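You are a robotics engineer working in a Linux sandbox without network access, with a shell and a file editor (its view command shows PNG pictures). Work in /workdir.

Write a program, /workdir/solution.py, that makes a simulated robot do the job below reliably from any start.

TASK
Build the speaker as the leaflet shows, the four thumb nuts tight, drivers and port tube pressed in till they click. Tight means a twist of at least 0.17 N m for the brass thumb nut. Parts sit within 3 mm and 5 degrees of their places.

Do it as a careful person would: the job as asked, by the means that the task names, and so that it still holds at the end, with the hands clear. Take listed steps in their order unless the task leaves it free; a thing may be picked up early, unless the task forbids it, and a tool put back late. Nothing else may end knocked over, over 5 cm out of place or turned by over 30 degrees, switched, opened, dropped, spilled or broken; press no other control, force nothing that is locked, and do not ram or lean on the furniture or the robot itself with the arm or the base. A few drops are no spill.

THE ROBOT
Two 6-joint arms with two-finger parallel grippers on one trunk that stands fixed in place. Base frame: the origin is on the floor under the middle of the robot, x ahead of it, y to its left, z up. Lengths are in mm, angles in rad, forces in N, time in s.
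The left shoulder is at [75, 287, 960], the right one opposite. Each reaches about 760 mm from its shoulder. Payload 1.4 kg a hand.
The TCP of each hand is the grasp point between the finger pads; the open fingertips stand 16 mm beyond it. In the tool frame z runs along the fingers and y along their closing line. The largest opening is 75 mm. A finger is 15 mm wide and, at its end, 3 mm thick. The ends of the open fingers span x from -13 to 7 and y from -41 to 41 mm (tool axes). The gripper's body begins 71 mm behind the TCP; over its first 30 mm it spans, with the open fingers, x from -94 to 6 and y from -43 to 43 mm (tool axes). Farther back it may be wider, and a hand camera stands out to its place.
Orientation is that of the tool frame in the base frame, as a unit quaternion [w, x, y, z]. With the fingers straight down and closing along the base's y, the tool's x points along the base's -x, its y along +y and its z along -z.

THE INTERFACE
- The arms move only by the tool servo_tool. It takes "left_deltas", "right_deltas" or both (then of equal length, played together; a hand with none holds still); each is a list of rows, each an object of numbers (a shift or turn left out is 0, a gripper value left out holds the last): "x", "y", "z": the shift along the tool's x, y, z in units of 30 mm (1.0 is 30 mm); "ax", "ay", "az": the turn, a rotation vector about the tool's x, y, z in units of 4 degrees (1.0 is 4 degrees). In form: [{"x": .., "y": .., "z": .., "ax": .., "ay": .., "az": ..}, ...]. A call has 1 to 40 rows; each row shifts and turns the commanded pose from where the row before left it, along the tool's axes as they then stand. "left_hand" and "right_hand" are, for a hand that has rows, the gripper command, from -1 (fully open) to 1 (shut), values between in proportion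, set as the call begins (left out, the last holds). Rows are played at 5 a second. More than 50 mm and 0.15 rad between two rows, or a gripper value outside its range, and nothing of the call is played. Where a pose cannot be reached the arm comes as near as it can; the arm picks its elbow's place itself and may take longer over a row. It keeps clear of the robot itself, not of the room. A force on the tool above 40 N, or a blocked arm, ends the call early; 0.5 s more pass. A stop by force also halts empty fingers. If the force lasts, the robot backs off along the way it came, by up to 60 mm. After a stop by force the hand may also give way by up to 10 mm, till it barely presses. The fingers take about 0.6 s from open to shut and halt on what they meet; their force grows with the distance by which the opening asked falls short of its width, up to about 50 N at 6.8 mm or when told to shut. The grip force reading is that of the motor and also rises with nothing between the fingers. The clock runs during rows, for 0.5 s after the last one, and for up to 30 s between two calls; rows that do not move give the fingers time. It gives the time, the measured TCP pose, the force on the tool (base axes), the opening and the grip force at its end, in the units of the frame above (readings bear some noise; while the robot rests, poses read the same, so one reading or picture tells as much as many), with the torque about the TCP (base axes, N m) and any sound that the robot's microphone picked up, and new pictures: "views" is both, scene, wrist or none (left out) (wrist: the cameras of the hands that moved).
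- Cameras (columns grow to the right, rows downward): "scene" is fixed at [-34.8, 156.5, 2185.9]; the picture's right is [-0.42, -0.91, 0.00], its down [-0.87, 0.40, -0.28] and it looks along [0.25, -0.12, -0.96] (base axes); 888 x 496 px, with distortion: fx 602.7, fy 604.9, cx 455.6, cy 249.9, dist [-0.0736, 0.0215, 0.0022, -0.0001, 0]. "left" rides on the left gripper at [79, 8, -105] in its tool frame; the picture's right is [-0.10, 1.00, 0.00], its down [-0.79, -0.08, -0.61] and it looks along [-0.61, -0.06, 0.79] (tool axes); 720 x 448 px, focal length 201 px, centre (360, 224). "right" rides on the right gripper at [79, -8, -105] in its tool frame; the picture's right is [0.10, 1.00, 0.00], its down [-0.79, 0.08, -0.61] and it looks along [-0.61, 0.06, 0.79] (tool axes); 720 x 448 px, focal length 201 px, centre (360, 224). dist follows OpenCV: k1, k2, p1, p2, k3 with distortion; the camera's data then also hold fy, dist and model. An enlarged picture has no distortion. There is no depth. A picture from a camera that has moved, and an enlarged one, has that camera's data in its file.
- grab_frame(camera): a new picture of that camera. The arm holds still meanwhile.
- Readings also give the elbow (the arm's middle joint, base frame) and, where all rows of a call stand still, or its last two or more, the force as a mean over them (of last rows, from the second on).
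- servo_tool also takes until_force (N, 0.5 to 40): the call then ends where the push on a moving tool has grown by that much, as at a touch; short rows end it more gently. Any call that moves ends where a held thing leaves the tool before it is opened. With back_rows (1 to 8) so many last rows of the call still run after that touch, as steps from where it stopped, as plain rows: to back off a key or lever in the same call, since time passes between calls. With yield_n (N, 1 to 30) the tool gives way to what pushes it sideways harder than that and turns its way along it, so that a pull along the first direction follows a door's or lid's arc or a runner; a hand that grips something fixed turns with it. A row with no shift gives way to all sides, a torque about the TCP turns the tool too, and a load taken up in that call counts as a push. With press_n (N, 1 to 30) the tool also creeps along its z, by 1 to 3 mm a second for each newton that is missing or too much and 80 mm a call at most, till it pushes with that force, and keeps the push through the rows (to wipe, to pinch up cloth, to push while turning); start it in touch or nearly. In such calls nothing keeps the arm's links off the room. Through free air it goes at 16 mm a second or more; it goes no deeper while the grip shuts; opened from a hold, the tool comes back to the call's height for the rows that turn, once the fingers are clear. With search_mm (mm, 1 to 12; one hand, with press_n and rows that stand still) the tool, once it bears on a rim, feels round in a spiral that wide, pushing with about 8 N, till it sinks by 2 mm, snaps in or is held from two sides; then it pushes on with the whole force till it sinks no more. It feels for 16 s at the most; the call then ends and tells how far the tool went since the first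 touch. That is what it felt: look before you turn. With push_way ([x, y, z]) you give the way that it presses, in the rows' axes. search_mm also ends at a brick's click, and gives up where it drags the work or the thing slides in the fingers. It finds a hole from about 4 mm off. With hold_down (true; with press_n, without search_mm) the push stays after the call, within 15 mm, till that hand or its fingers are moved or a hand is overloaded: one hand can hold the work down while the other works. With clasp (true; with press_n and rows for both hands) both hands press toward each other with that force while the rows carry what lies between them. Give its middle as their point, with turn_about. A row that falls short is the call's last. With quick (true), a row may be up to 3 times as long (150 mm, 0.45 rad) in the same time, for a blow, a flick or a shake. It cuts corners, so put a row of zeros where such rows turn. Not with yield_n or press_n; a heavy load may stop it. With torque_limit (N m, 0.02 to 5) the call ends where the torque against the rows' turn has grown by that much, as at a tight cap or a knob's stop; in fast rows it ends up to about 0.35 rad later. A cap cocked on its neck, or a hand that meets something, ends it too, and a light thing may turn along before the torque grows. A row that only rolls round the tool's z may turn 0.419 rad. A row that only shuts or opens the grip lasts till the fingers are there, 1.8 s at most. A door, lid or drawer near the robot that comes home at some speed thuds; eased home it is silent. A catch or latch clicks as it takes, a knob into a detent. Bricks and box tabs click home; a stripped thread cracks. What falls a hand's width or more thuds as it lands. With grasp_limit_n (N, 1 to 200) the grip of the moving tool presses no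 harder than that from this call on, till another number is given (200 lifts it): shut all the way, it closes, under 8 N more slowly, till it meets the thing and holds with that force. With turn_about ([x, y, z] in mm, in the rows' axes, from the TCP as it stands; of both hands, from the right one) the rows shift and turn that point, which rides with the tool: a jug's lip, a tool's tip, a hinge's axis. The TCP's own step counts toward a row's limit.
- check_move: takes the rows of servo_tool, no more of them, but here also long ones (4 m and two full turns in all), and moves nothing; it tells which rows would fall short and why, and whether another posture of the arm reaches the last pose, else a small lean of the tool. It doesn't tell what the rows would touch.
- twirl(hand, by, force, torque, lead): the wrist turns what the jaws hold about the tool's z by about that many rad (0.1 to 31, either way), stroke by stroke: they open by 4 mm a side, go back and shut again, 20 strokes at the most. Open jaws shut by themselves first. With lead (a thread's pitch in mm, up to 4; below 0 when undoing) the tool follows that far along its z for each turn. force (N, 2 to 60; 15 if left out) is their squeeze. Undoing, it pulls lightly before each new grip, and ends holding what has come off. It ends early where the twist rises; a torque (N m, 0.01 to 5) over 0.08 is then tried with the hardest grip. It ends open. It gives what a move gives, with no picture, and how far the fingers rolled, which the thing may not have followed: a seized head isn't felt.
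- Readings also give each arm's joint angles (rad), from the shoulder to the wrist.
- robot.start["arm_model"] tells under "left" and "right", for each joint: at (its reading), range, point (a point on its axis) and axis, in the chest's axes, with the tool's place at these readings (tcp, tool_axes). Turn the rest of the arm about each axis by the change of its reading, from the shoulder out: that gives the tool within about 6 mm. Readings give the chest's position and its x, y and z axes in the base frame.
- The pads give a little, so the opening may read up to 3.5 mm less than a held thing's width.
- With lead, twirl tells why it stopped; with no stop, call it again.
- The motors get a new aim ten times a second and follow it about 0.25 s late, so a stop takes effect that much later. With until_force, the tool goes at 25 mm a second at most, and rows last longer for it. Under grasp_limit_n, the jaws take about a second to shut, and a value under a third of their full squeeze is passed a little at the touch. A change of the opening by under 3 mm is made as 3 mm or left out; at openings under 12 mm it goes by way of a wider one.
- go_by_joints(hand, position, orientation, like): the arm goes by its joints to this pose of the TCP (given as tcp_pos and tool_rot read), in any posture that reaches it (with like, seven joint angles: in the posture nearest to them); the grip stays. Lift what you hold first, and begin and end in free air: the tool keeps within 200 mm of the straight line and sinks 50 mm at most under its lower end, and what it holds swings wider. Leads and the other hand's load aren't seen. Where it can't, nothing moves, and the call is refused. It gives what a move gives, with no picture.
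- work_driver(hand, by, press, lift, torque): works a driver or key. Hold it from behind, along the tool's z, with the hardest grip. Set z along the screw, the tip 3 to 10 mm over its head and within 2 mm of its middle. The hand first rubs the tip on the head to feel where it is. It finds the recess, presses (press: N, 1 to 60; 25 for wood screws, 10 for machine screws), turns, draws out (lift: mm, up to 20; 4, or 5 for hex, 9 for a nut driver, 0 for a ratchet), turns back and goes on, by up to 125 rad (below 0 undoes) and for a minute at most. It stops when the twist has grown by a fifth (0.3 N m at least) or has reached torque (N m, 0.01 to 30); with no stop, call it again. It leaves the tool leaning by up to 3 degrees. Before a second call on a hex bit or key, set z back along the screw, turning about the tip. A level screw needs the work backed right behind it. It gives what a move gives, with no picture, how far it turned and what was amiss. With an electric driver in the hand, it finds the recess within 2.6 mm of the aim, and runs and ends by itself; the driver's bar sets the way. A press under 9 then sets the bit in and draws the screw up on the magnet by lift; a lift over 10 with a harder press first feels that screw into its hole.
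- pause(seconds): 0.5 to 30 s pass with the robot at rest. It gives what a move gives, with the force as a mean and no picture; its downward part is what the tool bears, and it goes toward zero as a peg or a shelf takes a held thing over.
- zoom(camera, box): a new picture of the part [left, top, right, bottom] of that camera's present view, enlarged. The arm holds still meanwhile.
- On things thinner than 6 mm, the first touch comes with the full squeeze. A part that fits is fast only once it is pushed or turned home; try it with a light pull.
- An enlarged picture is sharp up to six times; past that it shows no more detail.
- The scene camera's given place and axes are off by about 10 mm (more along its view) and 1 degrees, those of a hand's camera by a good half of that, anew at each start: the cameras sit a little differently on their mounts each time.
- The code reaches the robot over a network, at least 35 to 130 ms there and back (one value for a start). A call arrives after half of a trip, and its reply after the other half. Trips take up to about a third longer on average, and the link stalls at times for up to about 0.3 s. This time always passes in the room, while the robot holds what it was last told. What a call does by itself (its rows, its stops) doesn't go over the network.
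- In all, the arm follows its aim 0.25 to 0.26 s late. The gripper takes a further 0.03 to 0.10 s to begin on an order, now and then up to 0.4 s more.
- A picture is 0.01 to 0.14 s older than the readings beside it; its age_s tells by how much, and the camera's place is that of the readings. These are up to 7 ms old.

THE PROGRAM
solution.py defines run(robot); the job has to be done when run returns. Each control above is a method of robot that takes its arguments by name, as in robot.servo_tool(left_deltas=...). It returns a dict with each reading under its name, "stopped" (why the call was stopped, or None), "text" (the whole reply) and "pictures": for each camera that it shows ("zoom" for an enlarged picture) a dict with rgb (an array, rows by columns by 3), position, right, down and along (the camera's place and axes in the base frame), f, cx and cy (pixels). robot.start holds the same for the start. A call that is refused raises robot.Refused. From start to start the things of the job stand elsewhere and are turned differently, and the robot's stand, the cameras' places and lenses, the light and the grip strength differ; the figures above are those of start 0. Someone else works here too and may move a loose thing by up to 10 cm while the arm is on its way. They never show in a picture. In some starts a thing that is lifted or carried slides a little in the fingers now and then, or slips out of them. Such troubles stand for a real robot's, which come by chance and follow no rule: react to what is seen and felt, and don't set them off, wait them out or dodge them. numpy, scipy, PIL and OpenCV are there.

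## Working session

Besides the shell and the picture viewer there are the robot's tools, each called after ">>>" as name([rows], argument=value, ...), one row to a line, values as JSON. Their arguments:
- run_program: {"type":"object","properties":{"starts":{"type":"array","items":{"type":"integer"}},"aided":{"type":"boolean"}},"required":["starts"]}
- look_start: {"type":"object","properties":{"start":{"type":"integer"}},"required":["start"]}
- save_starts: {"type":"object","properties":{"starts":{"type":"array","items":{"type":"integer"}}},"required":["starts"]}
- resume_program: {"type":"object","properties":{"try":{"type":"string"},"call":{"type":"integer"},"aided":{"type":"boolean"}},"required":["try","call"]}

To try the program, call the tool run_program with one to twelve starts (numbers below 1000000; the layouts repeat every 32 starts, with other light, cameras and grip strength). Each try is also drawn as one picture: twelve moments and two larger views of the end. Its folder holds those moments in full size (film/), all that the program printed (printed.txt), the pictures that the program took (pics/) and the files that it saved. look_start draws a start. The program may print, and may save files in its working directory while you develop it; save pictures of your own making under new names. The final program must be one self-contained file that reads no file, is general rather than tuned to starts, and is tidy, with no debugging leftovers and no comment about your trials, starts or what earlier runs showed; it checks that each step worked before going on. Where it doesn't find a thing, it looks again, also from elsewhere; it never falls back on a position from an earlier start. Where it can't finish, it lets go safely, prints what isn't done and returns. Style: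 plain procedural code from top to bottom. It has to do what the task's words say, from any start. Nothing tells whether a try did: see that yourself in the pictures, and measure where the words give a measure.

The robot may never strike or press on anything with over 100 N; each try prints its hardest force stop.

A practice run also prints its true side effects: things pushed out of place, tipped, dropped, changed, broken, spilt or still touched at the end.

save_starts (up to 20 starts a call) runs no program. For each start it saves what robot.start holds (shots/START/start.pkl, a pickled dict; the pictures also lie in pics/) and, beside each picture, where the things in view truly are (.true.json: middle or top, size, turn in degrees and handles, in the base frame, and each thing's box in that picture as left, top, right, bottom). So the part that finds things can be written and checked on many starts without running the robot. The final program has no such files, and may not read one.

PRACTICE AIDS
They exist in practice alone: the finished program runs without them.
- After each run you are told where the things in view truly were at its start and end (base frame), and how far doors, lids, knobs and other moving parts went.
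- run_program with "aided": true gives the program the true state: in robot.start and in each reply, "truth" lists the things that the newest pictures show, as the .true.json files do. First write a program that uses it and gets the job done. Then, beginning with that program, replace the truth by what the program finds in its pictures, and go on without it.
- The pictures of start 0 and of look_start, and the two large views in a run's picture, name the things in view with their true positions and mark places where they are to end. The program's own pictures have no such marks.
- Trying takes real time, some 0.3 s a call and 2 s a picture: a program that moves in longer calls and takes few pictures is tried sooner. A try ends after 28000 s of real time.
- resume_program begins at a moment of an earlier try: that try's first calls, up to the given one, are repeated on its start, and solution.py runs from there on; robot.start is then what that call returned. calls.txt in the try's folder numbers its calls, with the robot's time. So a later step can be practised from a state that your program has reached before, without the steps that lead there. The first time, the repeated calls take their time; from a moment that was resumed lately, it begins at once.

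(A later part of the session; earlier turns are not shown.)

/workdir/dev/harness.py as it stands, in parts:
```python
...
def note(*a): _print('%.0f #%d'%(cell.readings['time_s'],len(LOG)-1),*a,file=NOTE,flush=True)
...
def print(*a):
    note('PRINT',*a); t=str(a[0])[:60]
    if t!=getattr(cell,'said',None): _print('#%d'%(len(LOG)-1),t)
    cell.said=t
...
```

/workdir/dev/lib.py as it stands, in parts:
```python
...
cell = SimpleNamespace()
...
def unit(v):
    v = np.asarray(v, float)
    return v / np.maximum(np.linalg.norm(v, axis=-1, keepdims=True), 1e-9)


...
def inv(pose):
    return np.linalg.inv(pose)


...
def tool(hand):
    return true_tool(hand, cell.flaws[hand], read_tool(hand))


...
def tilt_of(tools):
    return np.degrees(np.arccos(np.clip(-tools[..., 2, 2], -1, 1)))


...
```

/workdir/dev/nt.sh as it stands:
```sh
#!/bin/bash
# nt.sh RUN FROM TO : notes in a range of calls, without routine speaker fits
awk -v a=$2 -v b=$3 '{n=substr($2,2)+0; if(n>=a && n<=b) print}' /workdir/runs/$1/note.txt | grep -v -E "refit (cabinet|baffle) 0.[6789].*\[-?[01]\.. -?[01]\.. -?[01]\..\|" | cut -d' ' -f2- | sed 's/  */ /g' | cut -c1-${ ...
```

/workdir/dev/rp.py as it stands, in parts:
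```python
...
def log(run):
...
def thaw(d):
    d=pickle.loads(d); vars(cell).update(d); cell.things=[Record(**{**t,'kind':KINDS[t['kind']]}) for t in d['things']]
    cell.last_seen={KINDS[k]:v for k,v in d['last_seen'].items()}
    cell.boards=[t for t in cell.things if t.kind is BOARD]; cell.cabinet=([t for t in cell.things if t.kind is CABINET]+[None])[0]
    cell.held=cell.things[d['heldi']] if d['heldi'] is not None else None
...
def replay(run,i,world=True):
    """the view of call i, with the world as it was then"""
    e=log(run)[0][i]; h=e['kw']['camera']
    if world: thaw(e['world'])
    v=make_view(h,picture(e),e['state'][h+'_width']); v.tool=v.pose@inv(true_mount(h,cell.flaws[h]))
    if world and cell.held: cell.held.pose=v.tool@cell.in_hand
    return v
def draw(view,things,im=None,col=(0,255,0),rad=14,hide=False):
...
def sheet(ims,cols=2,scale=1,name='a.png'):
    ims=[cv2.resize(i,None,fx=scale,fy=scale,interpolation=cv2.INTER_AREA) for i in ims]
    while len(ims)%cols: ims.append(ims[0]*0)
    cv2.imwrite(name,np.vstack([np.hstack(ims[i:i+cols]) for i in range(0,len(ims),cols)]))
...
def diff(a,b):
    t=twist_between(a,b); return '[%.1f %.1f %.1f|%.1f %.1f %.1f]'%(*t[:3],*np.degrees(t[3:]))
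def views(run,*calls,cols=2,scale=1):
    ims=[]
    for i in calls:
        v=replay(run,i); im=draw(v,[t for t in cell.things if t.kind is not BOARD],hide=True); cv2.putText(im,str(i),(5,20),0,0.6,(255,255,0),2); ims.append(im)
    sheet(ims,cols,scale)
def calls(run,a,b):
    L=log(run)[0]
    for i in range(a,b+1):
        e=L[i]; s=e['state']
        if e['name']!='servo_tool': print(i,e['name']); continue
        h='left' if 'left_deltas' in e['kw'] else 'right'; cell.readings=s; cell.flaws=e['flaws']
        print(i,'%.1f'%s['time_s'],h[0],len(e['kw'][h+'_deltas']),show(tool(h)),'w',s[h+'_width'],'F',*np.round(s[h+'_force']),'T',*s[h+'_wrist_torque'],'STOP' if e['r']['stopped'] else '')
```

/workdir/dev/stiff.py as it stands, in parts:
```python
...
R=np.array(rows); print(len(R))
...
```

```bash
cd /workdir/dev; cat >> stiff.py <<'E'
print('differences')
D=np.diff(R,axis=0); ok=(R[1:,12]>5)&(R[:-1,12]>4)&(D[:,12]>0)&(D[:,13]==0); D=D[ok]; S=R[1:][ok,13]
for s in (None,34,36,38,39,41,42,43,45,47,48):
    M=D if s is None else D[S==s]
    print(s,len(M),*['%.2f/%.2f'%(M[:,j]@M[:,6+j]/(M[:,6+j]@M[:,6+j]),M[:,j].sum()/M[:,6+j].sum()) for j in range(6)])
E
python3 stiff.py | tail -12; python3 - <<'E'
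from rp import *
for run in ('031_start48','031_start41','031_start45'):
    idx=[(int(l.split()[1][1:]),l.split()[4]) for l in open(f'../runs/{run}/note.txt') if 'CHECKPOINT press' in l]
    for i,n in ([idx[0],idx[2]] if run[-1]=='8' else idx[2:3]):
        print(run,n); calls(run,i+3,i+10)
E
```

```text
differences
None 466 0.00/-0.09 -0.58/-0.71 -0.31/-0.68 -0.92/-3.74 -0.46/-35.11 -0.40/-4.49
34 107 0.02/-0.57 -0.48/-0.64 -0.30/-0.67 -1.08/-5.77 -0.28/-0.96 -0.02/-5.40
36 8 -0.29/-1.23 -0.55/-0.66 -0.41/-0.77 -0.97/-5.48 -1.06/-1.66 -0.17/-2.24
38 30 -0.04/-114.48 -0.62/-0.83 -0.37/-0.74 -0.17/-2.32 -2.40/-4.97 -2.87/-3.41
39 7 0.03/-0.93 -0.54/-0.66 -0.27/-0.53 -0.59/-6.32 -1.15/-4.15 -0.15/433.68
41 95 0.03/0.02 -0.76/-0.82 -0.54/-0.81 -2.11/-4.06 -0.03/4.58 -0.13/-2.33
42 7 0.09/0.77 -0.78/-0.81 -0.81/-1.31 -2.01/-2.37 -1.40/-1.05 -2.22/-2.35
43 81 -0.01/11.83 -0.42/-0.63 -0.13/-0.58 -0.16/12.25 -0.13/28.00 0.04/-7.46
45 18 0.05/-1.45 -0.67/-0.84 -0.17/-0.74 -0.94/-2.33 -0.51/2.60 -0.21/-0.06
47 108 -0.02/-0.19 -0.48/-0.66 -0.16/-0.49 -0.14/-5.24 0.03/4.78 -0.10/-4.80
48 5 0.14/0.86 -0.78/-0.92 -1.01/-1.53 -2.77/-3.21 -0.93/-1.52 0.10/6.29
031_start48 woofer
494 1061.7 r 9 (324.3 66.7 870.3 y-15.1 t0.5) w 49.6 F -0.0 0.0 1.0 T 0.01 0.01 0.01 
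495 1063.7 r 7 (324.6 66.1 862.9 y-15.1 t0.7) w 49.6 F 0.0 3.0 10.0 T -0.14 0.13 0.0 
496 1064.9 r 3 (324.7 66.3 862.4 y-15.1 t1.0) w 49.6 F 0.0 2.0 14.0 T -0.13 0.18 0.07 
497 1066.1 r 3 (324.5 66.4 861.9 y-15.0 t1.3) w 49.6 F -2.0 2.0 17.0 T -0.08 0.19 0.05 
498 1067.3 r 3 (324.3 66.1 860.8 y-15.0 t1.6) w 49.9 F -2.0 1.0 19.0 T -0.47 0.28 -0.04 
499 1069.5 r 8 (324.9 64.2 892.9 y-15.2 t0.4) w 49.6 F -1.0 -1.0 -0.0 T -0.04 -0.05 0.0 
500 1078.2 r 40 (427.3 -413.5 848.7 y130.0 t5.3) w 71.7 F 3.0 -1.0 0.0 T 0.02 0.0 0.07 
501 1080.6 r 9 (425.5 -424.8 844.4 y123.9 t5.5) w 71.7 F -1.0 -0.0 1.0 T 0.0 0.03 0.01 
031_start48 tweeter
548 1160.4 r 9 (322.8 5.2 870.9 y-120.1 t10.1) w 34.6 F 0.0 -0.0 0.0 T -0.03 0.04 0.04 
549 1162.4 r 7 (322.5 4.8 863.3 y-120.1 t10.5) w 34.6 F 0.0 2.0 12.0 T -0.05 0.06 -0.02 
550 1163.6 r 3 (322.0 5.2 862.4 y-120.1 t10.7) w 34.6 F 1.0 -0.0 14.0 T -0.03 0.1 0.06 
551 1165.5 r 7 (321.6 3.0 888.5 y-120.2 t9.2) w 34.6 F 0.0 -0.0 -1.0 T 0.02 -0.01 0.0 
552 1173.7 r 33 (546.5 -337.4 824.7 y126.2 t38.7) w 51.5 F -1.0 -0.0 0.0 T 0.0 0.04 0.0 
553 zoom
554 zoom
555 1177.1 r 12 (547.9 -337.1 775.3 y124.6 t38.7) w 51.5 F 0.0 -0.0 0.0 T -0.06 -0.01 -0.01 
031_start41 tweeter
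656 1294.1 r 9 (334.0 -38.5 870.3 y-103.9 t10.4) w 34.5 F 1.0 0.0 1.0 T -0.02 0.02 -0.01 
657 1296.0 r 7 (333.5 -38.1 862.9 y-103.9 t10.4) w 34.5 F 1.0 0.0 14.0 T -0.01 0.23 0.05 
658 1297.2 r 3 (333.4 -38.2 862.6 y-103.8 t10.7) w 34.5 F -1.0 -1.0 18.0 T 0.05 0.32 0.08 
659 1298.5 r 3 (333.3 -38.3 862.5 y-103.8 t11.0) w 34.5 F -1.0 0.0 22.0 T 0.05 0.42 0.07 
660 1299.6 r 3 (333.3 -38.6 862.3 y-103.8 t11.1) w 34.5 F -1.0 -2.0 24.0 T 0.04 0.46 0.08 
661 1300.8 r 3 (333.1 -38.4 862.0 y-103.8 t11.2) w 34.5 F -2.0 -3.0 27.0 T 0.06 0.51 0.09 
662 1302.0 r 3 (332.0 -39.2 858.5 y-103.8 t11.0) w 34.5 F -3.0 -3.0 31.0 T 0.11 0.56 0.1 
663 1304.3 r 9 (333.0 -39.1 889.1 y-103.9 t9.5) w 34.5 F 1.0 0.0 0.0 T 0.02 -0.05 -0.02 
031_start45 tweeter
639 1392.4 r 9 (397.5 100.7 870.3 y-134.7 t29.8) w 33.4 F -0.0 0.0 1.0 T -0.02 0.02 0.01 
640 1394.5 r 7 (398.2 101.7 861.9 y-134.7 t30.6) w 33.4 F -1.0 0.0 10.0 T -0.14 0.11 -0.01 
641 1395.7 r 3 (398.3 101.9 861.2 y-134.7 t31.4) w 33.4 F -4.0 -6.0 12.0 T -0.2 0.11 -0.04 
642 1396.9 r 3 (400.8 105.8 860.7 y-134.8 t32.4) w 33.4 F -5.0 -5.0 11.0 T -0.14 0.13 -0.06 
643 1398.2 r 3 (405.3 112.3 860.1 y-134.8 t34.6) w 33.4 F -2.0 -2.0 13.0 T -0.25 0.14 0.0 
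644 1399.4 r 3 (413.0 118.1 850.5 y-134.9 t36.4) w 33.4 F 0.0 -2.0 10.0 T -0.04 0.1 0.06 
645 1400.7 r 3 (412.7 118.3 849.6 y-134.8 t36.6) w 33.4 F -4.0 -4.0 13.0 T -0.09 0.14 0.05 
646 1401.9 r 3 (413.8 120.1 848.9 y-134.9 t37.1) w 33.4 F -3.0 -3.0 14.0 T -0.2 0.08 -0.04 
```

```bash
cd /workdir; dev/nt.sh 031_start41 605 656 150; cd dev; python3 - <<'E'
from rp import *
run='031_start41'; L,E=log(run); z=[e['i'] for e in E if 605<e['i']<657]; print(z)
ims=[]
for i in z:
    v=replay(run,i); im=draw(v,[]); cv2.putText(im,str(i),(5,20),0,0.8,(255,255,0),2); ims.append(im)
sheet(ims,4,0.55)
E
```

```text
#605 refit woofer 0.89 n98 [0.2 0.6 -0.1|0.0 0.1 -0.3]
#605 refit woofer 0.89 n98 [0.3 0.6 -0.2|0.5 0.4 1.3]
#605 CHECKPOINT press woofer real 1406 cpu 39
#610 HEARD snap
#611 pressed True
#611 CHECKPOINT fill tweeter real 1415 cpu 40
#611 TAKE tweeter (587.0 -197.0 768.2 y3.1 t3.6) right span 42.0 (582.9 -197.5 776.5 y-177.6 t19.5) merit 0.57 final (333.4 -34.3 849.0 y76.0 t0.0)
#614 refit tweeter 0.89 n98 [2.7 -0.4 -1.7|-1.8 -2.5 -1.8]
#617 taken F [-0.6 -0.8 -1.9] T [-0.02 -0.04 0.03] w 40.4 g 57.9 
#618 STOP servo_tool stopped in row 6 (right hand): the held thing left the tool; the commanded pose is now the measured one
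#618 PRINT stopped in row 6 (right hand): the held thing left the tool; the commanded pose is now the measured one; trying again
#618 GET CLEAR F [0.1 0.3 0. ] T [-0.03 -0.02 0.02] w 0.0 g 39.8 
#618 FORGET tweeter (500.6 -101.2 862.7 y31.6 t1.6)
#621 LOOK AGAIN
#622 missing ['tweeter']
#622 CHECKPOINT fill tweeter real 1428 cpu 40
#622 LOOK AGAIN
#635 FOUND tweeter (468.3 -73.6 758.5 y-2.4 t3.6)
#635 missing []
#635 TAKE tweeter (468.3 -73.6 758.5 y-2.4 t3.6) right span 42.0 (466.8 -73.3 767.4 y147.2 t7.5) merit 0.90 final (333.1 -33.9 849.6 y76.1 t0.7)
#637 refit tweeter 0.56 n61 [-1.3 4.8 -0.2|0.0 -0.1 0.1]
#638 refit tweeter 0.68 n75 [2.4 -0.7 -8.2|-3.1 1.6 1.5]
#641 taken F [-0.4 -0.1 -1.1] T [-0.01 -0.01 0.01] w 40.4 g 57.4 
#644 refit tweeter 0.50 n41 [-0.2 0.2 -0.2|0.8 0.1 0.0]
#646 off [-0.1 0.0 22.6|0.2 0.3 0.2] F [0. 0. 1.] w 40.4
#646 PECK
#647 off [-0.7 0.5 10.4|0.2 0.3 0.2] F [3. 1. 0.] w 40.4
#648 off [-0.6 0.5 3.1|0.2 0.3 0.2] F [0. 0. 0.] w 40.4
#648 let go F [0.2 0.1 0. ] T [-0.06 0.03 0.02] w 40.4 g 58.2 
#653 refit tweeter 0.72 n80 [-0.3 2.3 0.0|-0.0 0.0 0.2]
#653 refit tweeter 0.72 n79 [-0.2 2.3 0.2|-0.3 0.8 0.6]
#653 CHECKPOINT press tweeter real 1472 cpu 42
[607, 613, 614, 622, 623, 625, 627, 629, 631, 633, 635, 637, 638, 643, 644, 646, 652, 653, 655]
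```

View /workdir/dev/a.png

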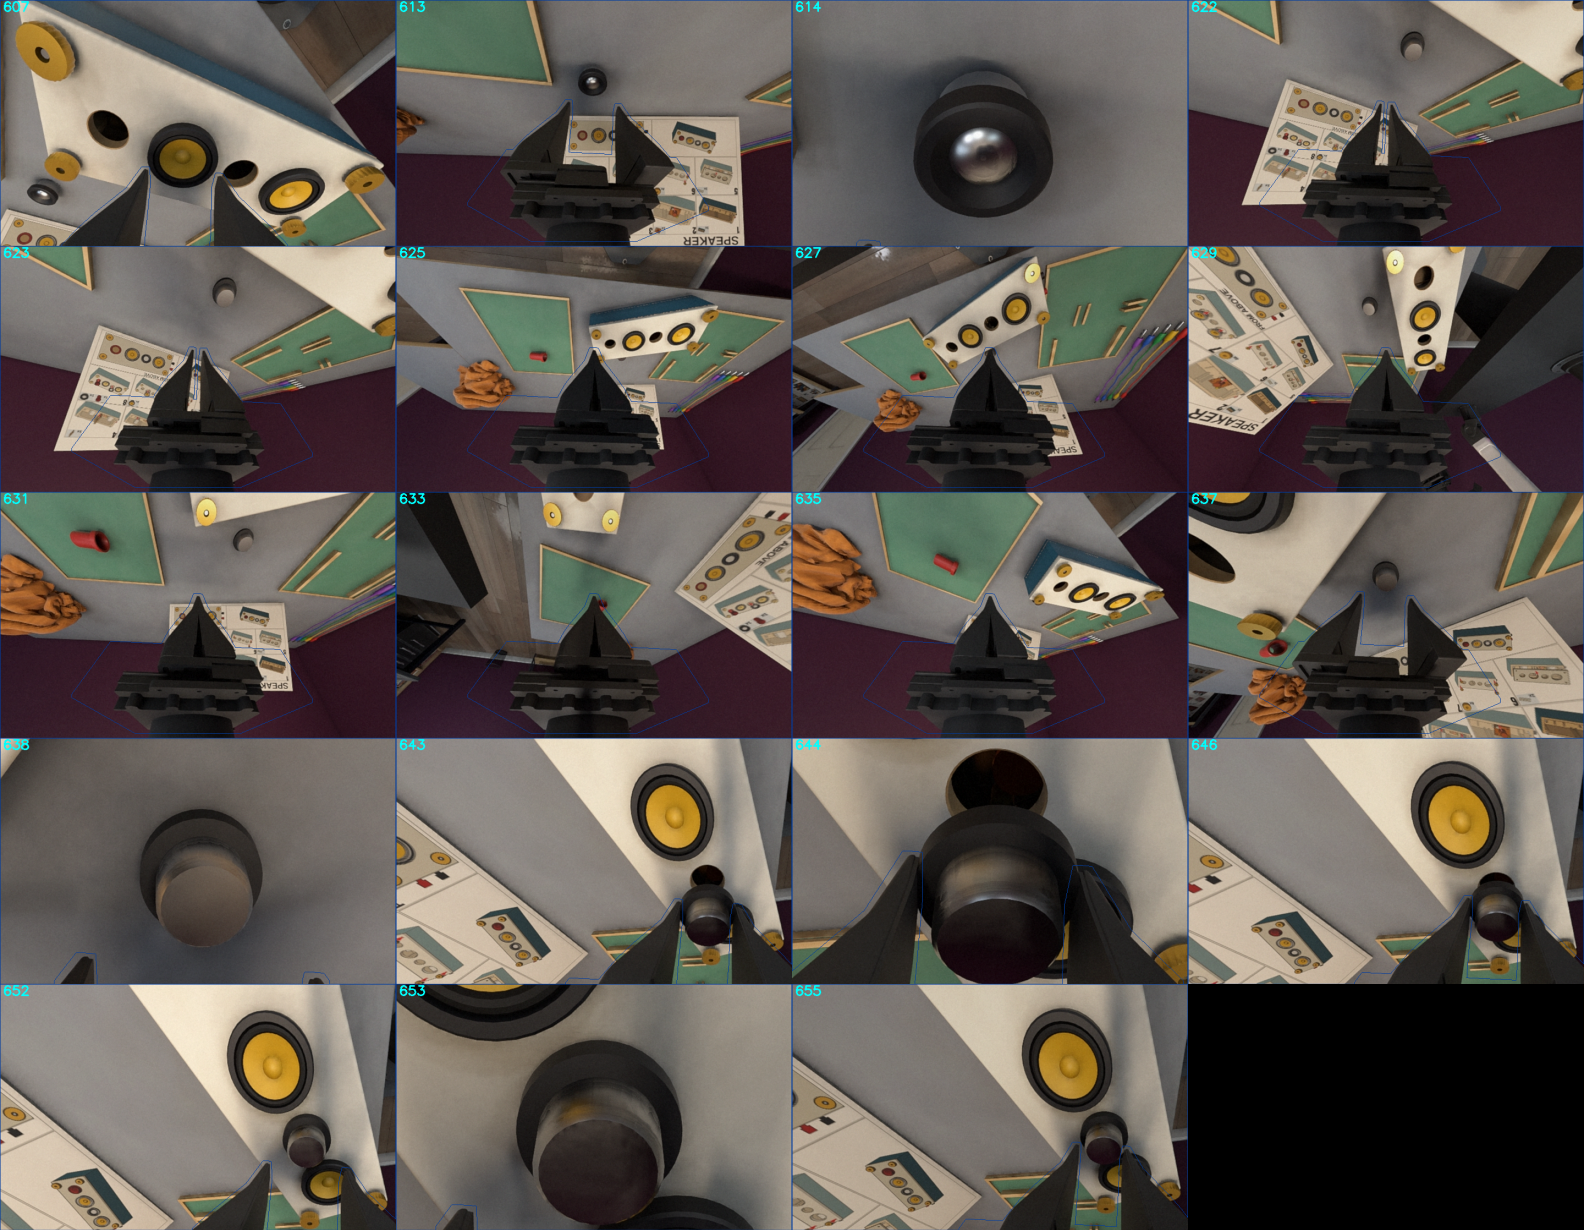

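```bash
cd /workdir; dev/nt.sh 031_start36 68 86 130; echo; dev/nt.sh 031_start45 80 96 130; echo; dev/nt.sh 031_start47 60 73 130; echo;  dev/nt.sh 031_start44 62 70 130
```

```text
#70 taken F [ 0.4 -0.3 -0.7] T [-0.01 -0.01 -0.01] w 29.7 g 6.4 
#73 refit damping pad 0.66 n88 [3.2 -0.2 -0.6|-0.5 -3.9 0.2]
#75 off [0.0 0.8 14.9|0.4 -0.1 0.0] F [-0. -0. 1.] w 29.7
#75 PECK
#76 off [-1.4 -1.5 2.1|-0.0 0.1 -0.1] F [ 2. -1. -1.] w 29.7
#77 off [-1.8 -1.3 2.1|-0.0 0.1 0.1] F [-1. 0. 0.] w 29.7
#77 let go F [-1.4 0.1 0.5] T [ 0.02 0.04 -0.03] w 29.7 g 6.6 
#82 refit damping pad 0.63 n84 [-2.2 1.4 0.0|0.0 0.0 -0.2]
#82 refit damping pad 0.63 n87 [-2.1 1.6 -0.0|2.0 3.8 0.7]
#82 PRINT the damping pad is off its place; trying again
#82 GET CLEAR F [ 2.3 -3.9 -0.8] T [0. 0. 0.03] w 33.8 g 0.1 
#84 LOOK AGAIN
#85 missing []
#85 CHECKPOINT fill damping pad real 289 cpu 27
#85 TAKE damping pad (351.1 93.5 774.3 y-90.4 t0.1) left span 30 (346.9 93.5 800.5 y179.6 t20.9) merit 0.23 final (353.4 91.6 779.

#80 refit damping pad 0.68 n121 [-1.6 -0.1 -1.1|1.1 -0.3 -0.4]
#83 taken F [ 0.3 0. -0.2] T [-0.02 -0.01 -0.04] w 29.6 g 6.4 
#86 refit damping pad 0.63 n71 [1.1 -0.8 -0.2|0.6 0.2 1.4]
#88 off [0.1 0.0 14.5|0.0 0.3 0.1] F [-0. -0. 1.] w 29.6
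#88 PECK
#89 off [-1.2 1.3 4.2|0.4 0.5 -0.0] F [-2. 1. 1.] w 29.6
#90 off [-1.2 1.3 4.3|0.4 0.5 -0.0] F [-1. -1. 0.] w 29.6
#90 let go F [-0.7 -1. 0.4] T [ 0.01 -0.01 -0.02] w 29.6 g 5.9 
#95 refit damping pad 0.62 n83 [2.0 -1.8 0.1|0.0 -0.0 -0.2]
#95 refit damping pad 0.60 n81 [2.9 -2.9 -1.5|0.7 -0.1 -0.3]
#95 PRINT the damping pad is off its place; trying again
#95 GET CLEAR F [ 4.3 -1.7 -0.6] T [-0.01 0.03 0.05] w 33.8 g 0.0 

#63 refit crossover 0.61 n55 [-0.1 -1.2 0.0|-0.1 -0.0 0.3]
#63 refit crossover 0.63 n57 [-0.2 -1.1 0.3|-0.5 -0.3 0.2]
#63 CHECKPOINT fill damping pad real 256 cpu 25
#63 TAKE damping pad (379.4 373.4 768.8 y73.4 t1.0) left span 30 (362.8 378.1 795.2 y163.3 t14.8) merit 0.35 final (489.9 160.1 77
#66 refit damping pad 0.75 n134 [-0.8 -1.0 -1.7|-1.2 -1.7 1.2]
#69 taken F [-0.5 0. -0.9] T [ 0.01 -0.04 0.03] w 29.5 g 9.5 
#72 refit damping pad 0.62 n68 [-0.3 0.1 0.4|1.5 1.3 -0.5]
#72 PRINT the damping pad has slid in the hand; trying again
#72 GET CLEAR F [0.2 1.2 0.6] T [-0.04 0.07 -0.01] w 29.5 g 9.3 

#64 refit crossover 0.63 n62 [-0.3 0.4 0.1|0.0 -0.1 0.2]
#64 refit crossover 0.73 n73 [-1.1 0.0 1.2|0.7 -0.4 0.1]
#64 CHECKPOINT fill damping pad real 240 cpu 24
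#64 TAKE damping pad (289.9 260.3 768.3 y136.6 t0.7) left span 54 (288.9 261.0 796.3 y136.6 t6.5) merit 0.39 final (335.9 98.1 779
#67 refit damping pad 0.74 n131 [-0.7 1.5 -0.6|-0.4 0.1 0.2]
#69 PRINT the damping pad was missed; trying again
#69 GET CLEAR F [0.1 0.2 0.9] T [-0.01 0.01 0. ] w 0.0 g 44.5 
#69 FORGET damping pad (288.7 261.3 767.9 y-43.1 t0.1)
```

```bash
cd /workdir/dev; python3 - <<'E'
from rp import *
ims=[]
for run,a,b in (('031_start36',70,82),('031_start45',83,95),('031_start47',62,72),('031_start44',62,76)):
    z=[e['i'] for e in log(run)[1] if a<=e['i']<=b and list(e['pics'].values())[0]['f']>400]; print(run,z)
    for i in ([z[0]]*3+z)[-3:]:
        try: im=cv2.imread(f'../runs/{run}/ov_%03d.jpg'%i); assert im is not None
        except: im=draw(replay(run,i),[])
        ims.append(im)
sheet(ims,3,0.62)
E
```

```text
031_start36 [73, 82]
031_start45 [86, 95]
031_start47 [63, 66, 72]
031_start44 [64, 67, 76]
```

View /workdir/dev/a.png

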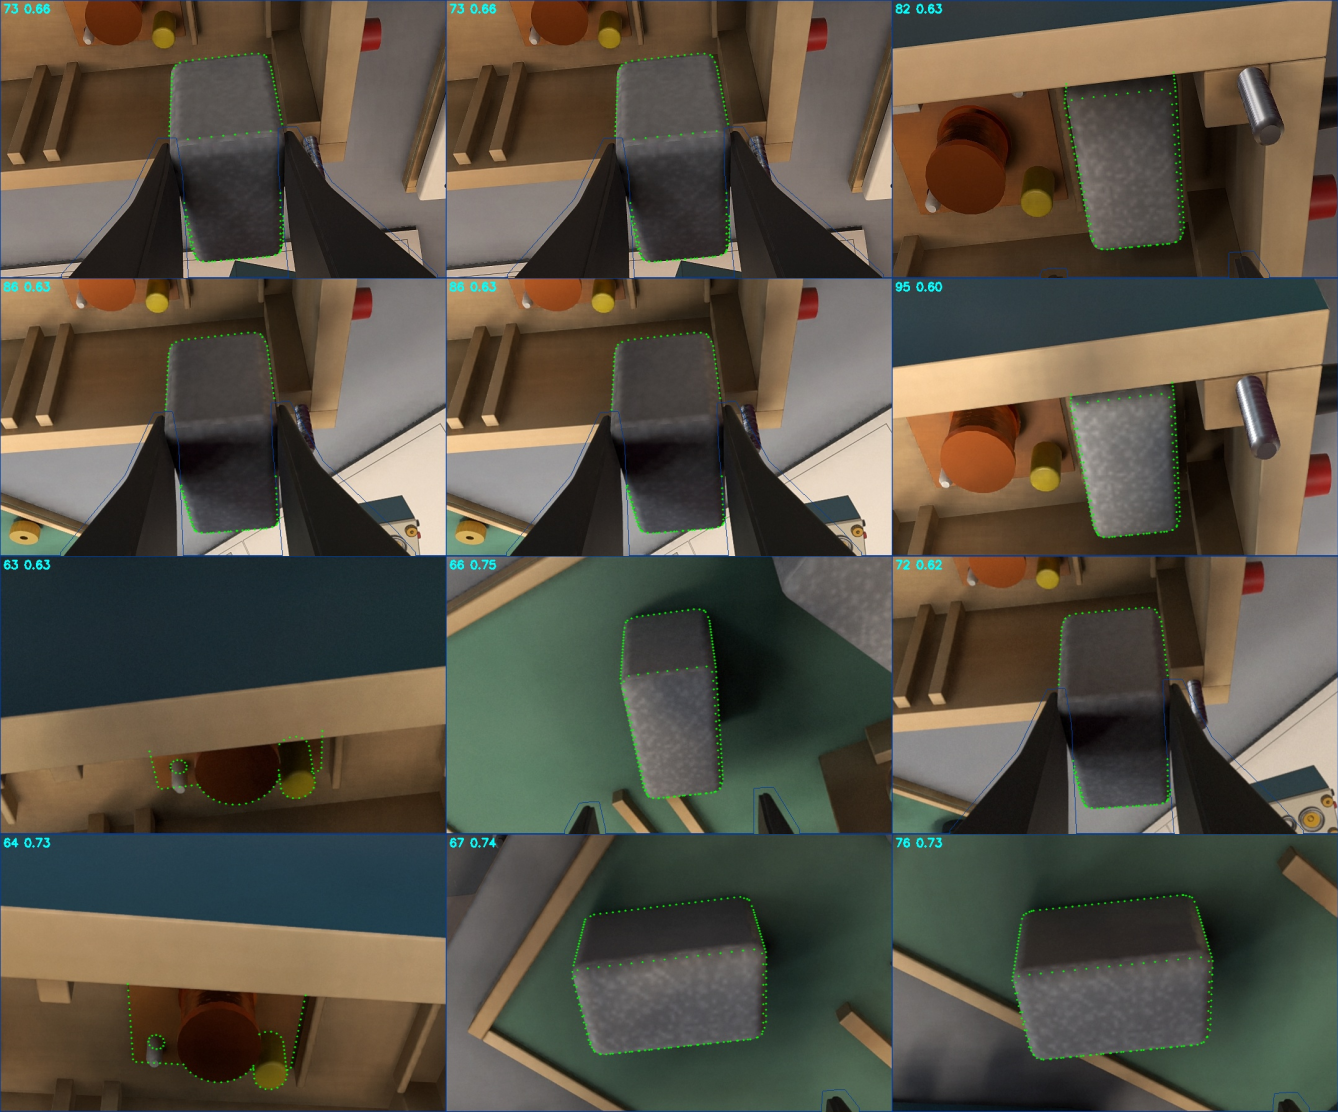

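```bash
cd /workdir/dev; cat > bias.py <<'E'
from rp import *
import re,sys,collections
res=collections.defaultdict(list)
for d in sorted(sum([glob.glob(f'../runs/{r}_*') for r in sys.argv[1:]],[])):
    run=d.split('/')[-1]
    try: L=log(run)[0]
    except: continue
    lines=[l.split(None,2) for l in open(d+'/note.txt')]; kind=None
    for n,(t,c,l) in enumerate(lines):
        if l.startswith('TAKE'): kind=l[5:].split(' (')[0]; h='left' if ' left ' in l else 'right'; pecks=0; offs=[]; first=None
        if l.startswith('PECK'): pecks+=1; offs=[]
        if l.startswith('off'): offs.append((int(c[1:]),np.array(re.findall(r'-?[\d.]+',l.split('|')[0]),float)))
        if l.startswith('let go') and pecks and len(offs)>1 and offs[-1][1][2]<5.5:
            i,o=offs[-1]; j=max(k for k in range(i) if L[k].get('world')); thaw(L[j]['world']); cell.readings=L[i]['state']
            T=inv(cell.cabinet.pose)@tool(h); sy=unit(T[:2,1]); sx=np.array([sy[1],-sy[0]]); sx*=np.sign(sx@T[:2,0])
            res[kind].append((run[9:],h[0],tilt_of(T),pecks,o[:2]@sx,o[:2]@sy,o[2])); pecks=0
for k,v in res.items():
    a=np.array([x[2:] for x in v]); print(k,len(v),'mean',a.mean(0),'sd',a.std(0))
    print('   ',' '.join('%s%s t%d p%d %.1f,%.1f;'%x[:6] for x in v))
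E
python3 bias.py 030 031
```

```text
crossover 11 mean [20.6   1.   -0.08  0.26  0.39] sd [3.78 0.   0.78 0.51 0.44]
    34l t17 p1 -0.4,-1.3; 36l t21 p1 -0.9,0.3; 38l t23 p1 0.5,0.6; 39l t14 p1 1.5,0.5; 41l t22 p1 -0.0,0.3; 42l t21 p1 0.2,0.6; 43l t20 p1 -1.2,0.3; 44l t22 p1 -0.4,0.3; 45l t21 p1 -1.2,0.2; 47l t27 p1 0.7,0.6; 48l t13 p1 0.1,0.4;
damping pad 24 mean [ 9.87  1.96  0.22 -0.1   3.43] sd [5.99 2.49 0.78 0.74 1.01]
    34l t21 p1 -0.3,0.5; 34l t3 p1 -0.2,-0.6; 36l t10 p1 1.3,1.8; 36l t21 p1 0.8,0.5; 36l t8 p1 -0.9,-1.4; 38l t4 p1 0.8,-0.4; 38l t14 p1 -0.2,0.1; 39l t20 p1 0.9,0.6; 39l t7 p2 -0.4,-0.6; 41l t6 p1 0.0,-0.1; 41l t9 p2 0.7,-1.4; 42l t6 p2 0.3,-0.0; 42r t4 p1 -0.2,-0.2; 43l t6 p1 0.8,-0.1; 43l t4 p1 -0.7,-0.2; 44l t7 p3 2.3,0.5; 44l t10 p5 0.3,-0.8; 45l t15 p1 -1.3,1.2; 45l t14 p1 -0.1,-0.6; 45l t4 p1 -0.5,-0.3; 47l t4 p13 1.1,-0.8; 47l t5 p3 0.2,-0.6; 48l t21 p1 -0.0,-0.2; 48l t4 p1 0.6,0.7;
window brace 11 mean [ 8.04  5.91  0.02 -0.03  0.9 ] sd [3.06 6.26 0.42 0.53 1.03]
    34l t6 p2 0.6,-0.2; 36l t7 p16 0.4,0.2; 38l t7 p6 -0.2,1.1; 39l t6 p1 -0.5,-0.1; 41l t6 p1 -0.4,-0.5; 42l t17 p9 0.7,0.3; 43l t7 p3 0.2,-1.0; 44l t6 p1 0.1,-0.6; 45l t7 p20 -0.5,-0.0; 47l t7 p5 0.2,0.2; 48l t6 p1 -0.4,0.3;
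baffle 11 mean [15.47  6.45  0.43  1.03  0.03] sd [8.31 4.01 0.47 0.6  0.74]
    34l t14 p1 0.7,1.4; 36l t13 p3 0.4,1.5; 38l t16 p5 1.4,1.6; 39l t8 p9 0.3,0.4; 41l t7 p4 0.0,0.2; 42l t33 p11 -0.2,0.4; 43l t28 p3 0.8,1.7; 44l t11 p2 0.7,0.4; 45l t8 p10 0.1,1.1; 47l t21 p13 0.6,0.7; 48l t7 p10 -0.2,2.0;
thumb nut 43 mean [12.44  3.44 -0.05 -0.23 -0.16] sd [8.73 3.75 0.94 0.72 1.36]
    34r t6 p1 1.1,0.0; 34l t6 p19 -0.5,-2.2; 34r t6 p3 0.9,1.1; 34l t6 p3 -0.1,-2.0; 36r t6 p1 -0.2,0.2; 36l t1 p6 -1.1,-1.2; 36r t7 p4 -2.1,0.4; 36r t29 p5 0.6,-0.7; 38r t14 p1 -0.0,0.5; 38r t15 p1 0.9,0.3; 38r t7 p2 -1.7,0.2; 38l t7 p1 -0.5,-0.2; 39r t6 p1 -0.2,0.5; 39r t7 p1 0.4,-0.4; 39r t7 p5 -2.1,0.5; 39r t15 p2 0.0,-0.2; 41r t7 p8 -1.4,0.9; 41r t15 p1 -0.1,-0.3; 41r t14 p2 -1.0,0.7; 41r t29 p6 1.4,0.1; 42r t21 p3 -0.9,-0.3; 42r t23 p1 -0.7,-0.3; 42r t6 p5 -1.5,-0.4; 42r t12 p9 1.3,-0.6; 43r t7 p5 -0.1,-0.5; 43r t30 p4 0.9,-0.8; 43r t0 p1 -0.9,-0.3; 43r t37 p10 0.9,-0.6; 44r t6 p5 -0.3,-0.4; 44r t6 p1 0.0,1.0; 44r t7 p1 0.3,0.6; 45r t15 p1 -0.2,-0.1; 45l t5 p1 0.2,-0.2; 45r t7 p1 -0.8,-0.1; 45l t14 p1 -0.0,-0.6; 47r t7 p1 0.5,-0.5; 47l t7 p2 0.5,-1.3; 47r t23 p1 -0.0,0.2; 47l t22 p1 -0.2,-0.6; 48r t6 p2 0.8,-0.9; 48r t21 p4 1.7,-1.0; 48r t0 p1 0.2,0.8; 48r t21 p14 2.0,-0.8;
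woofer 19 mean [12.57  2.21 -0.46 -0.07  3.21] sd [7.93 2.93 0.74 0.58 1.07]
    34l t22 p1 -0.8,-1.0; 34r t7 p1 -0.4,-0.6; 36r t7 p2 0.4,-0.2; 36r t7 p1 -1.3,-0.4; 38r t15 p1 0.2,1.4; 38r t30 p1 -1.7,0.1; 39r t7 p11 -0.8,1.2; 39r t8 p1 -1.1,-0.1; 41r t7 p1 -0.4,-0.1; 41r t7 p1 -0.7,-0.2; 42r t7 p1 -0.2,-0.2; 42r t7 p1 -0.7,-0.9; 43r t30 p4 0.6,-0.3; 45l t15 p1 -0.5,-0.1; 45r t7 p1 -0.1,0.3; 47l t8 p1 1.5,-0.2; 47r t22 p10 -0.8,-0.4; 48r t7 p1 -1.6,0.3; 48r t7 p1 -0.6,0.1;
tweeter 9 mean [15.    1.   -0.25  0.17  3.31] sd [9.49 0.   0.62 0.33 0.68]
    34r t22 p1 -0.3,1.0; 36r t7 p1 1.2,0.2; 38r t15 p1 -0.9,-0.2; 39r t7 p1 -0.3,0.3; 41r t7 p1 -0.8,-0.1; 42r t7 p1 0.2,-0.1; 45r t30 p1 0.0,0.1; 47r t30 p1 -0.4,0.1; 48r t7 p1 -0.9,0.2;
port tube 6 mean [ 8.09  2.83 -0.81  0.48  3.33] sd [0.9  2.27 0.52 0.38 1.05]
    36r t8 p6 -1.3,-0.3; 38r t6 p1 0.0,0.5; 39r t8 p1 -0.6,0.5; 42r t9 p6 -0.6,0.9; 45r t7 p2 -0.7,0.5; 48r t7 p1 -1.6,0.8;
```

```bash
cd /workdir/dev; cat > pecks.py <<'E'
import sys,re
run,a,b=sys.argv[1],int(sys.argv[2]),int(sys.argv[3]); out=''; last=None; want=False
for l in open(f'/workdir/runs/{run}/note.txt'):
    w=l.split(None,2); c=int(w[1][1:]); t=w[2].strip()
    if not a<=c<=b: continue
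    if t.startswith('TAKE'): print(out); out='#%d '%c+t[:110]
    if t.startswith('refit') and 'cabinet' not in t and not ('baffle' in t and 'nut' in sys.argv): print(out); out='#%d '%c+t[6:]+' :'
    if t.startswith('off'):
        v=re.findall(r'-?[\d.]+',t)
        if want: out+='>%s,%s,%s|%s; '%(*v[:3],v[5]); want=False
        last=v
    if t.startswith('PECK'): out+='%s,%s'%tuple(last[:2]); want=True
print(out)
E
grep -h "TAKE window\|TAKE baffle" ../runs/031_start{39,45,47}/note.txt | cut -c1-30; python3 pecks.py 031_start39 115 275;  python3 pecks.py 031_start45 135 240
```

```text
241 #110 TAKE window brace (39
474 #246 TAKE window brace (39
509 #265 TAKE baffle (510.3 27
283 #135 TAKE window brace (40
474 #238 TAKE baffle (523.2 37
354 #177 TAKE window brace (44
424 #214 TAKE baffle (567.8 38

#119 window brace 0.74 n88 [-1.5 0.2 2.0|-0.3 -0.8 -0.5] :-0.1,-0.6>0.1,-0.7,68.0|0.1; 0.0,0.6>0.7,-0.0,72.4|-0.2; -0.7,-0.0>-0.6,-0.4,61.6|-0.1; 
#134 window brace 0.70 n47 [-0.2 -0.4 0.2|-0.5 0.1 0.4] :
#136 window brace 0.74 n49 [0.0 -0.0 0.0|-0.3 -0.1 0.3] :
#138 window brace 0.75 n48 [-0.0 -0.0 -0.0|-0.0 0.0 0.0] :-0.3,-0.6>-0.1,0.9,72.4|0.2; 
#145 window brace 0.78 n96 [1.2 -0.1 -3.1|1.1 0.3 -0.9] :-0.2,-0.5>-0.0,-1.7,69.1|-0.1; 0.8,0.4>1.1,0.8,65.3|-0.1; 0.2,0.9>1.2,-2.0,69.3|-0.1; 0.1,-0.2>-1.0,1.6,69.0|0.1; 
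#166 window brace 0.74 n91 [-0.0 0.1 0.0|-0.4 0.0 -0.2] :0.3,0.1>1.2,-0.9,65.8|-0.1; -0.5,0.6>-0.8,-1.6,69.3|-0.2; 0.1,-0.4>1.1,1.9,69.4|0.1; -0.1,-0.1>0.7,0.5,65.5|0.1; 
#185 window brace 0.78 n95 [0.0 0.1 -0.0|-0.1 0.0 0.2] :-0.6,-0.1>-0.4,1.0,69.4|-0.2; -0.3,-0.8>0.9,2.5,69.2|-0.1; 0.1,0.5>-0.4,-0.8,65.8|-0.1; -0.4,0.5>-0.5,-1.5,65.5|0.0; 
#202 window brace 0.77 n94 [-0.0 -0.1 0.1|0.1 0.0 -0.2] :-0.1,-0.6>0.0,1.5,69.3|0.1; -0.7,-0.2>0.6,-2.6,69.5|-0.1; 0.1,0.2>0.7,2.5,69.4|0.1; -0.3,-0.1>1.7,-1.1,65.5|-0.3; 
#219 window brace 0.77 n95 [0.1 0.0 -0.1|-0.1 -0.0 0.1] :-0.0,-0.1>1.1,-1.1,69.3|0.1; -0.7,-0.1>-1.1,1.3,69.0|-0.1; 0.2,0.1>-1.0,-0.5,65.4|0.1; 0.1,-0.7>-1.3,2.3,69.4|-0.0; 
#239 window brace 0.82 n99 [-0.0 0.1 0.3|-0.9 0.4 0.8] :
#246 TAKE window brace (395.5 357.0 781.7 y88.5 t0.7) left span 9 (395.9 355.0 816.6 y88.6 t6.8) merit 0.93 final (
#249 window brace 0.88 n156 [0.3 -0.7 -0.7|0.4 -0.4 0.0] :
#255 window brace 0.80 n97 [-1.2 0.2 -1.0|-0.3 -0.5 -0.5] :-0.3,-0.4>0.0,-0.1,61.1|0.1; 
#265 window brace 0.69 n93 [1.2 0.1 -0.1|-0.2 0.1 -0.4] :
#265 window brace 0.83 n100 [3.3 0.4 -2.6|0.4 -2.6 0.5] :
#265 TAKE baffle (510.3 270.6 774.0 y-91.3 t0.0) left span 17 (508.9 271.2 779.4 y178.7 t7.0) merit 0.96 final (320
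#268 baffle 0.87 n356 [1.8 -0.1 -1.1|-0.2 -0.0 -0.1] :

#135 damping pad 0.73 n105 [-1.0 -0.5 -0.0|-0.0 -0.0 0.4] :
#135 damping pad 0.70 n102 [-0.9 -0.5 -0.2|0.6 0.4 0.4] :
#135 TAKE window brace (407.9 464.4 782.3 y89.5 t0.7) left span 9 (408.2 466.0 817.2 y-90.5 t7.5) merit 0.98 final 
#138 window brace 0.86 n152 [0.8 -0.3 -0.6|-0.5 -0.2 -0.1] :
#144 window brace 0.76 n104 [-1.7 1.6 -0.7|0.5 -0.3 0.2] :0.5,-0.6>0.1,1.0,66.0|-0.1; 0.6,-0.4>-0.5,0.3,65.9|-0.2; -0.2,0.5>-0.7,-0.7,66.0|0.1; 0.6,-0.5>1.8,0.3,65.9|-0.2; 
#164 window brace 0.72 n94 [-0.1 -0.2 -0.0|-0.2 0.1 -0.1] :-0.0,0.2>-0.4,-0.1,65.6|0.1; 0.5,0.0>-1.3,2.1,69.3|0.1; -0.5,0.6>0.1,1.4,65.4|0.1; 0.9,-0.3>1.7,-1.1,69.3|-0.1; 
#183 window brace 0.77 n100 [-0.1 0.0 0.1|-0.0 0.1 0.1] :0.6,0.0>0.6,0.2,66.1|-0.0; -0.1,-0.5>-2.0,1.0,66.2|0.1; -0.2,0.2>0.7,-0.9,70.1|0.1; -0.1,0.4>-1.2,-1.5,69.7|0.1; 
#200 window brace 0.78 n102 [-0.1 -0.1 0.0|-0.1 0.2 -0.3] :-0.4,-0.4>-0.9,1.0,65.8|-0.0; 0.4,0.1>1.6,2.1,69.5|-0.3; 0.3,0.0>0.3,-2.0,69.4|-0.1; 0.2,0.6>0.2,3.2,69.5|-0.2; 
#217 window brace 0.74 n97 [0.0 0.1 0.0|0.3 -0.2 0.2] :0.4,0.2>-0.1,2.4,69.8|0.2; 0.5,0.2>1.0,2.1,70.0|-0.3; 0.0,0.6>1.6,-2.0,69.5|-0.1; 0.6,0.1>-1.9,0.2,59.9|-0.1; 
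#238 window brace 0.82 n109 [-0.4 0.0 -0.1|0.1 0.2 0.2] :
#238 window brace 0.86 n86 [-0.1 0.0 -0.4|0.3 -0.1 0.1] :
#238 TAKE baffle (523.2 378.4 774.0 y-90.6 t0.0) left span 17 (521.8 379.0 779.4 y179.4 t7.0) merit 0.89 final (385
```

```bash
cd /workdir/dev; python3 - <<'E'
from rp import *
calls('031_start44',65,71)
L=log('031_start44')[0]
print(L[69]['kw']); print(L[69]['r']['text'][:300])
calls('031_start39',130,139)
E
./nt.sh 031_start44 70 80 140; ./nt.sh 031_start42 82 90 140;  ./nt.sh 031_start42 264 298 140
```

```text
65 165.3 l 25 (292.6 259.0 848.5 y136.5 t6.5) w 67.6 F 0.0 0.0 -0.0 T 0.0 0.02 0.02 
66 zoom
67 zoom
68 169.0 l 13 (286.4 265.0 795.6 y137.0 t6.9) w 67.6 F -0.0 0.0 2.0 T 0.0 0.0 0.05 
69 174.6 l 5 (285.3 264.5 794.1 y136.9 t7.0) w 0.0 F 0.0 0.0 1.0 T -0.01 0.01 0.0 
70 175.7 l 2 (285.3 264.4 794.1 y136.9 t7.0) w 10.0 F 0.0 -1.0 -0.0 T -0.03 0.0 0.03 
71 178.3 l 10 (286.5 264.0 897.8 y136.8 t6.6) w 10.0 F 0.0 1.0 -1.0 T 0.02 -0.04 -0.02 
{'left_deltas': [{'x': 0.0}, {'x': 0.0}, {'x': 0.0}, {'x': 0.0}, {'x': 0.0}], 'grasp_limit_n': 8, 'left_hand': 1.0}
time_s: 174.6
left_tcp_pos: [296.6, 263.1, 796.5]
left_tool_rot: [0.071, 0.386, 0.92, -0.012]
left_force: [0.1, 0.2, 0.9]
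left_mean force: [0.28, -0.36, -0.04]
left_wrist_torque: [-0.01, 0.01, 0.0]
left_width: 0.0
left_grasp_force: 44.5
left_joint angles: [0.22, 0.175, 0.0, 2.428, 0.403, 1.522, -0.5
130 279.5 l 9 (322.6 -12.7 894.9 y-179.4 t5.7) w 8.4 F -0.0 -1.0 -0.0 T 0.0 -0.01 -0.01 
131 281.9 l 9 (323.2 -11.7 893.1 y-179.4 t5.7) w 8.4 F -1.0 0.0 0.0 T 0.02 -0.01 0.0 
132 283.9 l 7 (322.4 -12.2 882.3 y-179.4 t5.8) w 8.4 F 0.0 -0.0 1.0 T 0.03 0.04 0.0 
133 286.8 l 12 (321.8 -12.4 823.6 y-179.4 t5.6) w 8.4 F 1.0 -0.0 3.0 T 0.05 -0.13 0.05 
134 zoom
135 287.9 l 2 (322.0 -12.4 823.2 y-179.4 t5.7) w 8.4 F 1.0 -1.0 5.0 T 0.09 -0.17 0.0 
136 zoom
137 288.9 l 2 (321.5 -12.6 823.0 y-179.8 t5.7) w 8.4 F -1.0 -0.0 7.0 T 0.03 -0.22 0.04 
138 zoom
139 291.2 l 8 (321.6 -12.0 891.8 y179.9 t5.5) w 8.4 F 1.0 -0.0 -1.0 T -0.09 -0.01 -0.03 
#72 LOOK AGAIN
#73 FOUND damping pad (325.4 232.6 767.4 y130.6 t3.6)
#73 missing []
#73 CHECKPOINT fill damping pad real 255 cpu 25
#73 TAKE damping pad (325.4 232.6 767.4 y130.6 t3.6) left span 54 (322.8 234.2 795.2 y130.3 t10.2) merit 0.38 final (335.9 98.1 779.0 y-60.3
#76 refit damping pad 0.73 n134 [-1.0 1.4 0.5|1.3 3.7 -0.9]
#79 taken F [ 0.8 0.8 -1.7] T [-0.02 -0.04 0. ] w 53.8 g 5.1 
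#84 refit damping pad 0.72 n109 [-1.1 -1.3 0.2|0.0 -0.0 -0.2]
#84 refit damping pad 0.68 n123 [-1.3 -0.8 2.8|-4.2 0.8 -0.9]
#84 CHECKPOINT fill damping pad real 276 cpu 26
#84 TAKE damping pad (258.5 214.3 768.9 y85.3 t1.8) left span 30 (272.6 212.3 795.8 y175.3 t1.8) merit 0.43 stop (223.0 -8.2 760.0 y180.0 t0
#86 refit damping pad 0.15 n26 [-6.0 -5.4 0.0|-0.1 -0.0 5.2]
#86 FORGET damping pad (258.5 214.3 768.9 y85.3 t1.8)
#86 FOUND damping pad (349.9 196.3 766.1 y82.6 t3.5)
#86 REPLAN
#86 CHECKPOINT fill damping pad real 283 cpu 27
#86 TAKE damping pad (349.9 196.3 766.1 y82.6 t3.5) left span 30 (362.2 195.3 793.8 y172.7 t3.5) merit 0.43 stop (223.0 -8.2 760.0 y180.0 t0
#89 refit damping pad 0.73 n129 [-0.9 0.6 3.3|0.7 1.4 0.8]
#266 refit thumb nut 0.78 n71 [-0.6 -0.6 -0.1|0.0 0.0 -0.1]
#266 refit thumb nut 0.83 n74 [0.3 -0.3 -1.3|0.4 -0.5 -0.4]
#266 CHECKPOINT fill thumb nut real 612 cpu 33
#266 TAKE thumb nut (344.6 -225.5 755.0 y-3.4 t4.1) right span 23.9 (340.4 -221.3 760.4 y-50.7 t30.1) merit 0.47 final (332.5 10.7 857.5 y-5
#268 refit thumb nut 0.23 n20 [-2.2 -1.2 0.0|-0.0 -0.0 0.1]
#268 FORGET thumb nut (344.6 -225.5 755.0 y-3.4 t4.1)
#268 refit tweeter 0.84 n92 [-3.7 -4.0 0.7|-0.4 0.2 -4.5]
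#268 refit port tube 0.87 n139 [-3.5 -3.6 -0.4|0.1 -0.1 0.0]
#268 REPLAN
#268 CHECKPOINT fill thumb nut real 617 cpu 33
#268 LOOK AGAIN
#282 FOUND thumb nut (344.9 -225.2 754.9 y1.2 t2.6)
#282 missing []
#282 TAKE thumb nut (344.9 -225.2 754.9 y1.2 t2.6) right span 23.9 (340.5 -220.9 760.0 y-43.4 t32.5) merit 0.49 final (334.1 11.5 857.0 y-59
#284 refit thumb nut 0.29 n25 [-1.4 -2.5 0.0|-0.0 0.0 -0.0]
#284 FORGET thumb nut (344.9 -225.2 754.9 y1.2 t2.6)
#284 REPLAN
#284 CHECKPOINT fill thumb nut real 651 cpu 39
#284 LOOK AGAIN
#298 FOUND thumb nut (344.5 -225.8 755.3 y2.5 t2.5)
#298 missing []
#298 TAKE thumb nut (344.5 -225.8 755.3 y2.5 t2.5) right span 23.9 (340.9 -222.9 761.3 y-43.5 t23.3) merit 0.58 final (334.2 11.3 857.4 y-59
```

```bash
cd /workdir/dev; python3 - <<'E'
from rp import *
views('031_start42',268,284,cols=2)
E
cat ../runs/031_start35/note.txt; cat ../runs/031_start35/pics/*json | head -c 600; ls ../runs/031_start35/pics | head -40 | tr '\n' ' '
```

```text
73 #30 FOUND window brace (407.2 426.3 781.9 y89.9 t0.7)
73 #30 FOUND crossover (421.8 251.4 750.8 y17.5 t0.7)
73 #30 FOUND damping pad (327.9 418.0 767.9 y111.2 t3.1)
73 #30 FOUND damping pad (340.3 324.7 768.1 y152.7 t1.8)
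73 #30 FOUND thumb nut (461.6 -201.2 761.3 y11.3 t1.9)
73 #30 FOUND thumb nut (347.7 -323.3 761.5 y-7.5 t2.5)
73 #30 FOUND thumb nut (599.7 -334.1 754.7 y2.1 t15.2)
73 #30 FOUND thumb nut (413.0 -146.4 753.1 y-0.9 t2.0)
73 #30 FOUND woofer (299.0 -217.7 787.9 y-1.9 t2.4)
73 #30 FOUND woofer (302.2 -396.2 787.4 y-8.2 t1.3)
73 #30 FOUND tweeter (531.6 -283.4 771.0 y0.0 t1.7)
{"position": [205.2, 434.7, 1089.0], "right": [0.0938, 0.9955, 0.0128], "down": [0.7876, -0.082, 0.6107], "along": [0.6091, -0.0471, -0.7918], "f": 200.9, "cx": 360.0, "cy": 224.0, "age_s": 0.026}{"position": [242.2, -237.4, 1091.9], "right": [-0.0997, 0.995, -0.0055], "down": [0.7848, 0.082, 0.6143], "along": [0.6117, 0.0568, -0.7891], "f": 200.9, "cx": 360.0, "cy": 224.0, "age_s": 0.046}{"position": [129.0, 155.0, 1835.6], "right": [-0.5069, -0.862, 0.0], "down": [-0.8241, 0.4846, -0.2934], "along": [0.2529, -0.1487, -0.956], "f": 610.6, "cx": 455.6, "cy": 249.9, "fy": 612.8, "dist": [-0.073000_left.json 000_left.png 000_right.json 000_right.png 000_scene.json 000_scene.png 004_zoom.json 004_zoom.png 007_zoom.json 007_zoom.png 009_zoom.json 009_zoom.png 012_zoom.json 012_zoom.png 014_zoom.json 014_zoom.png 017_zoom.json 017_zoom.png 020_zoom.json 020_zoom.png 024_zoom.json 024_zoom.png 026_zoom.json 026_zoom.png 029_zoom.json 029_zoom.png 032_zoom.json 032_zoom.png 034_zoom.json 034_zoom.png 037_zoom.json 037_zoom.png 040_zoom.json 040_zoom.png 
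```

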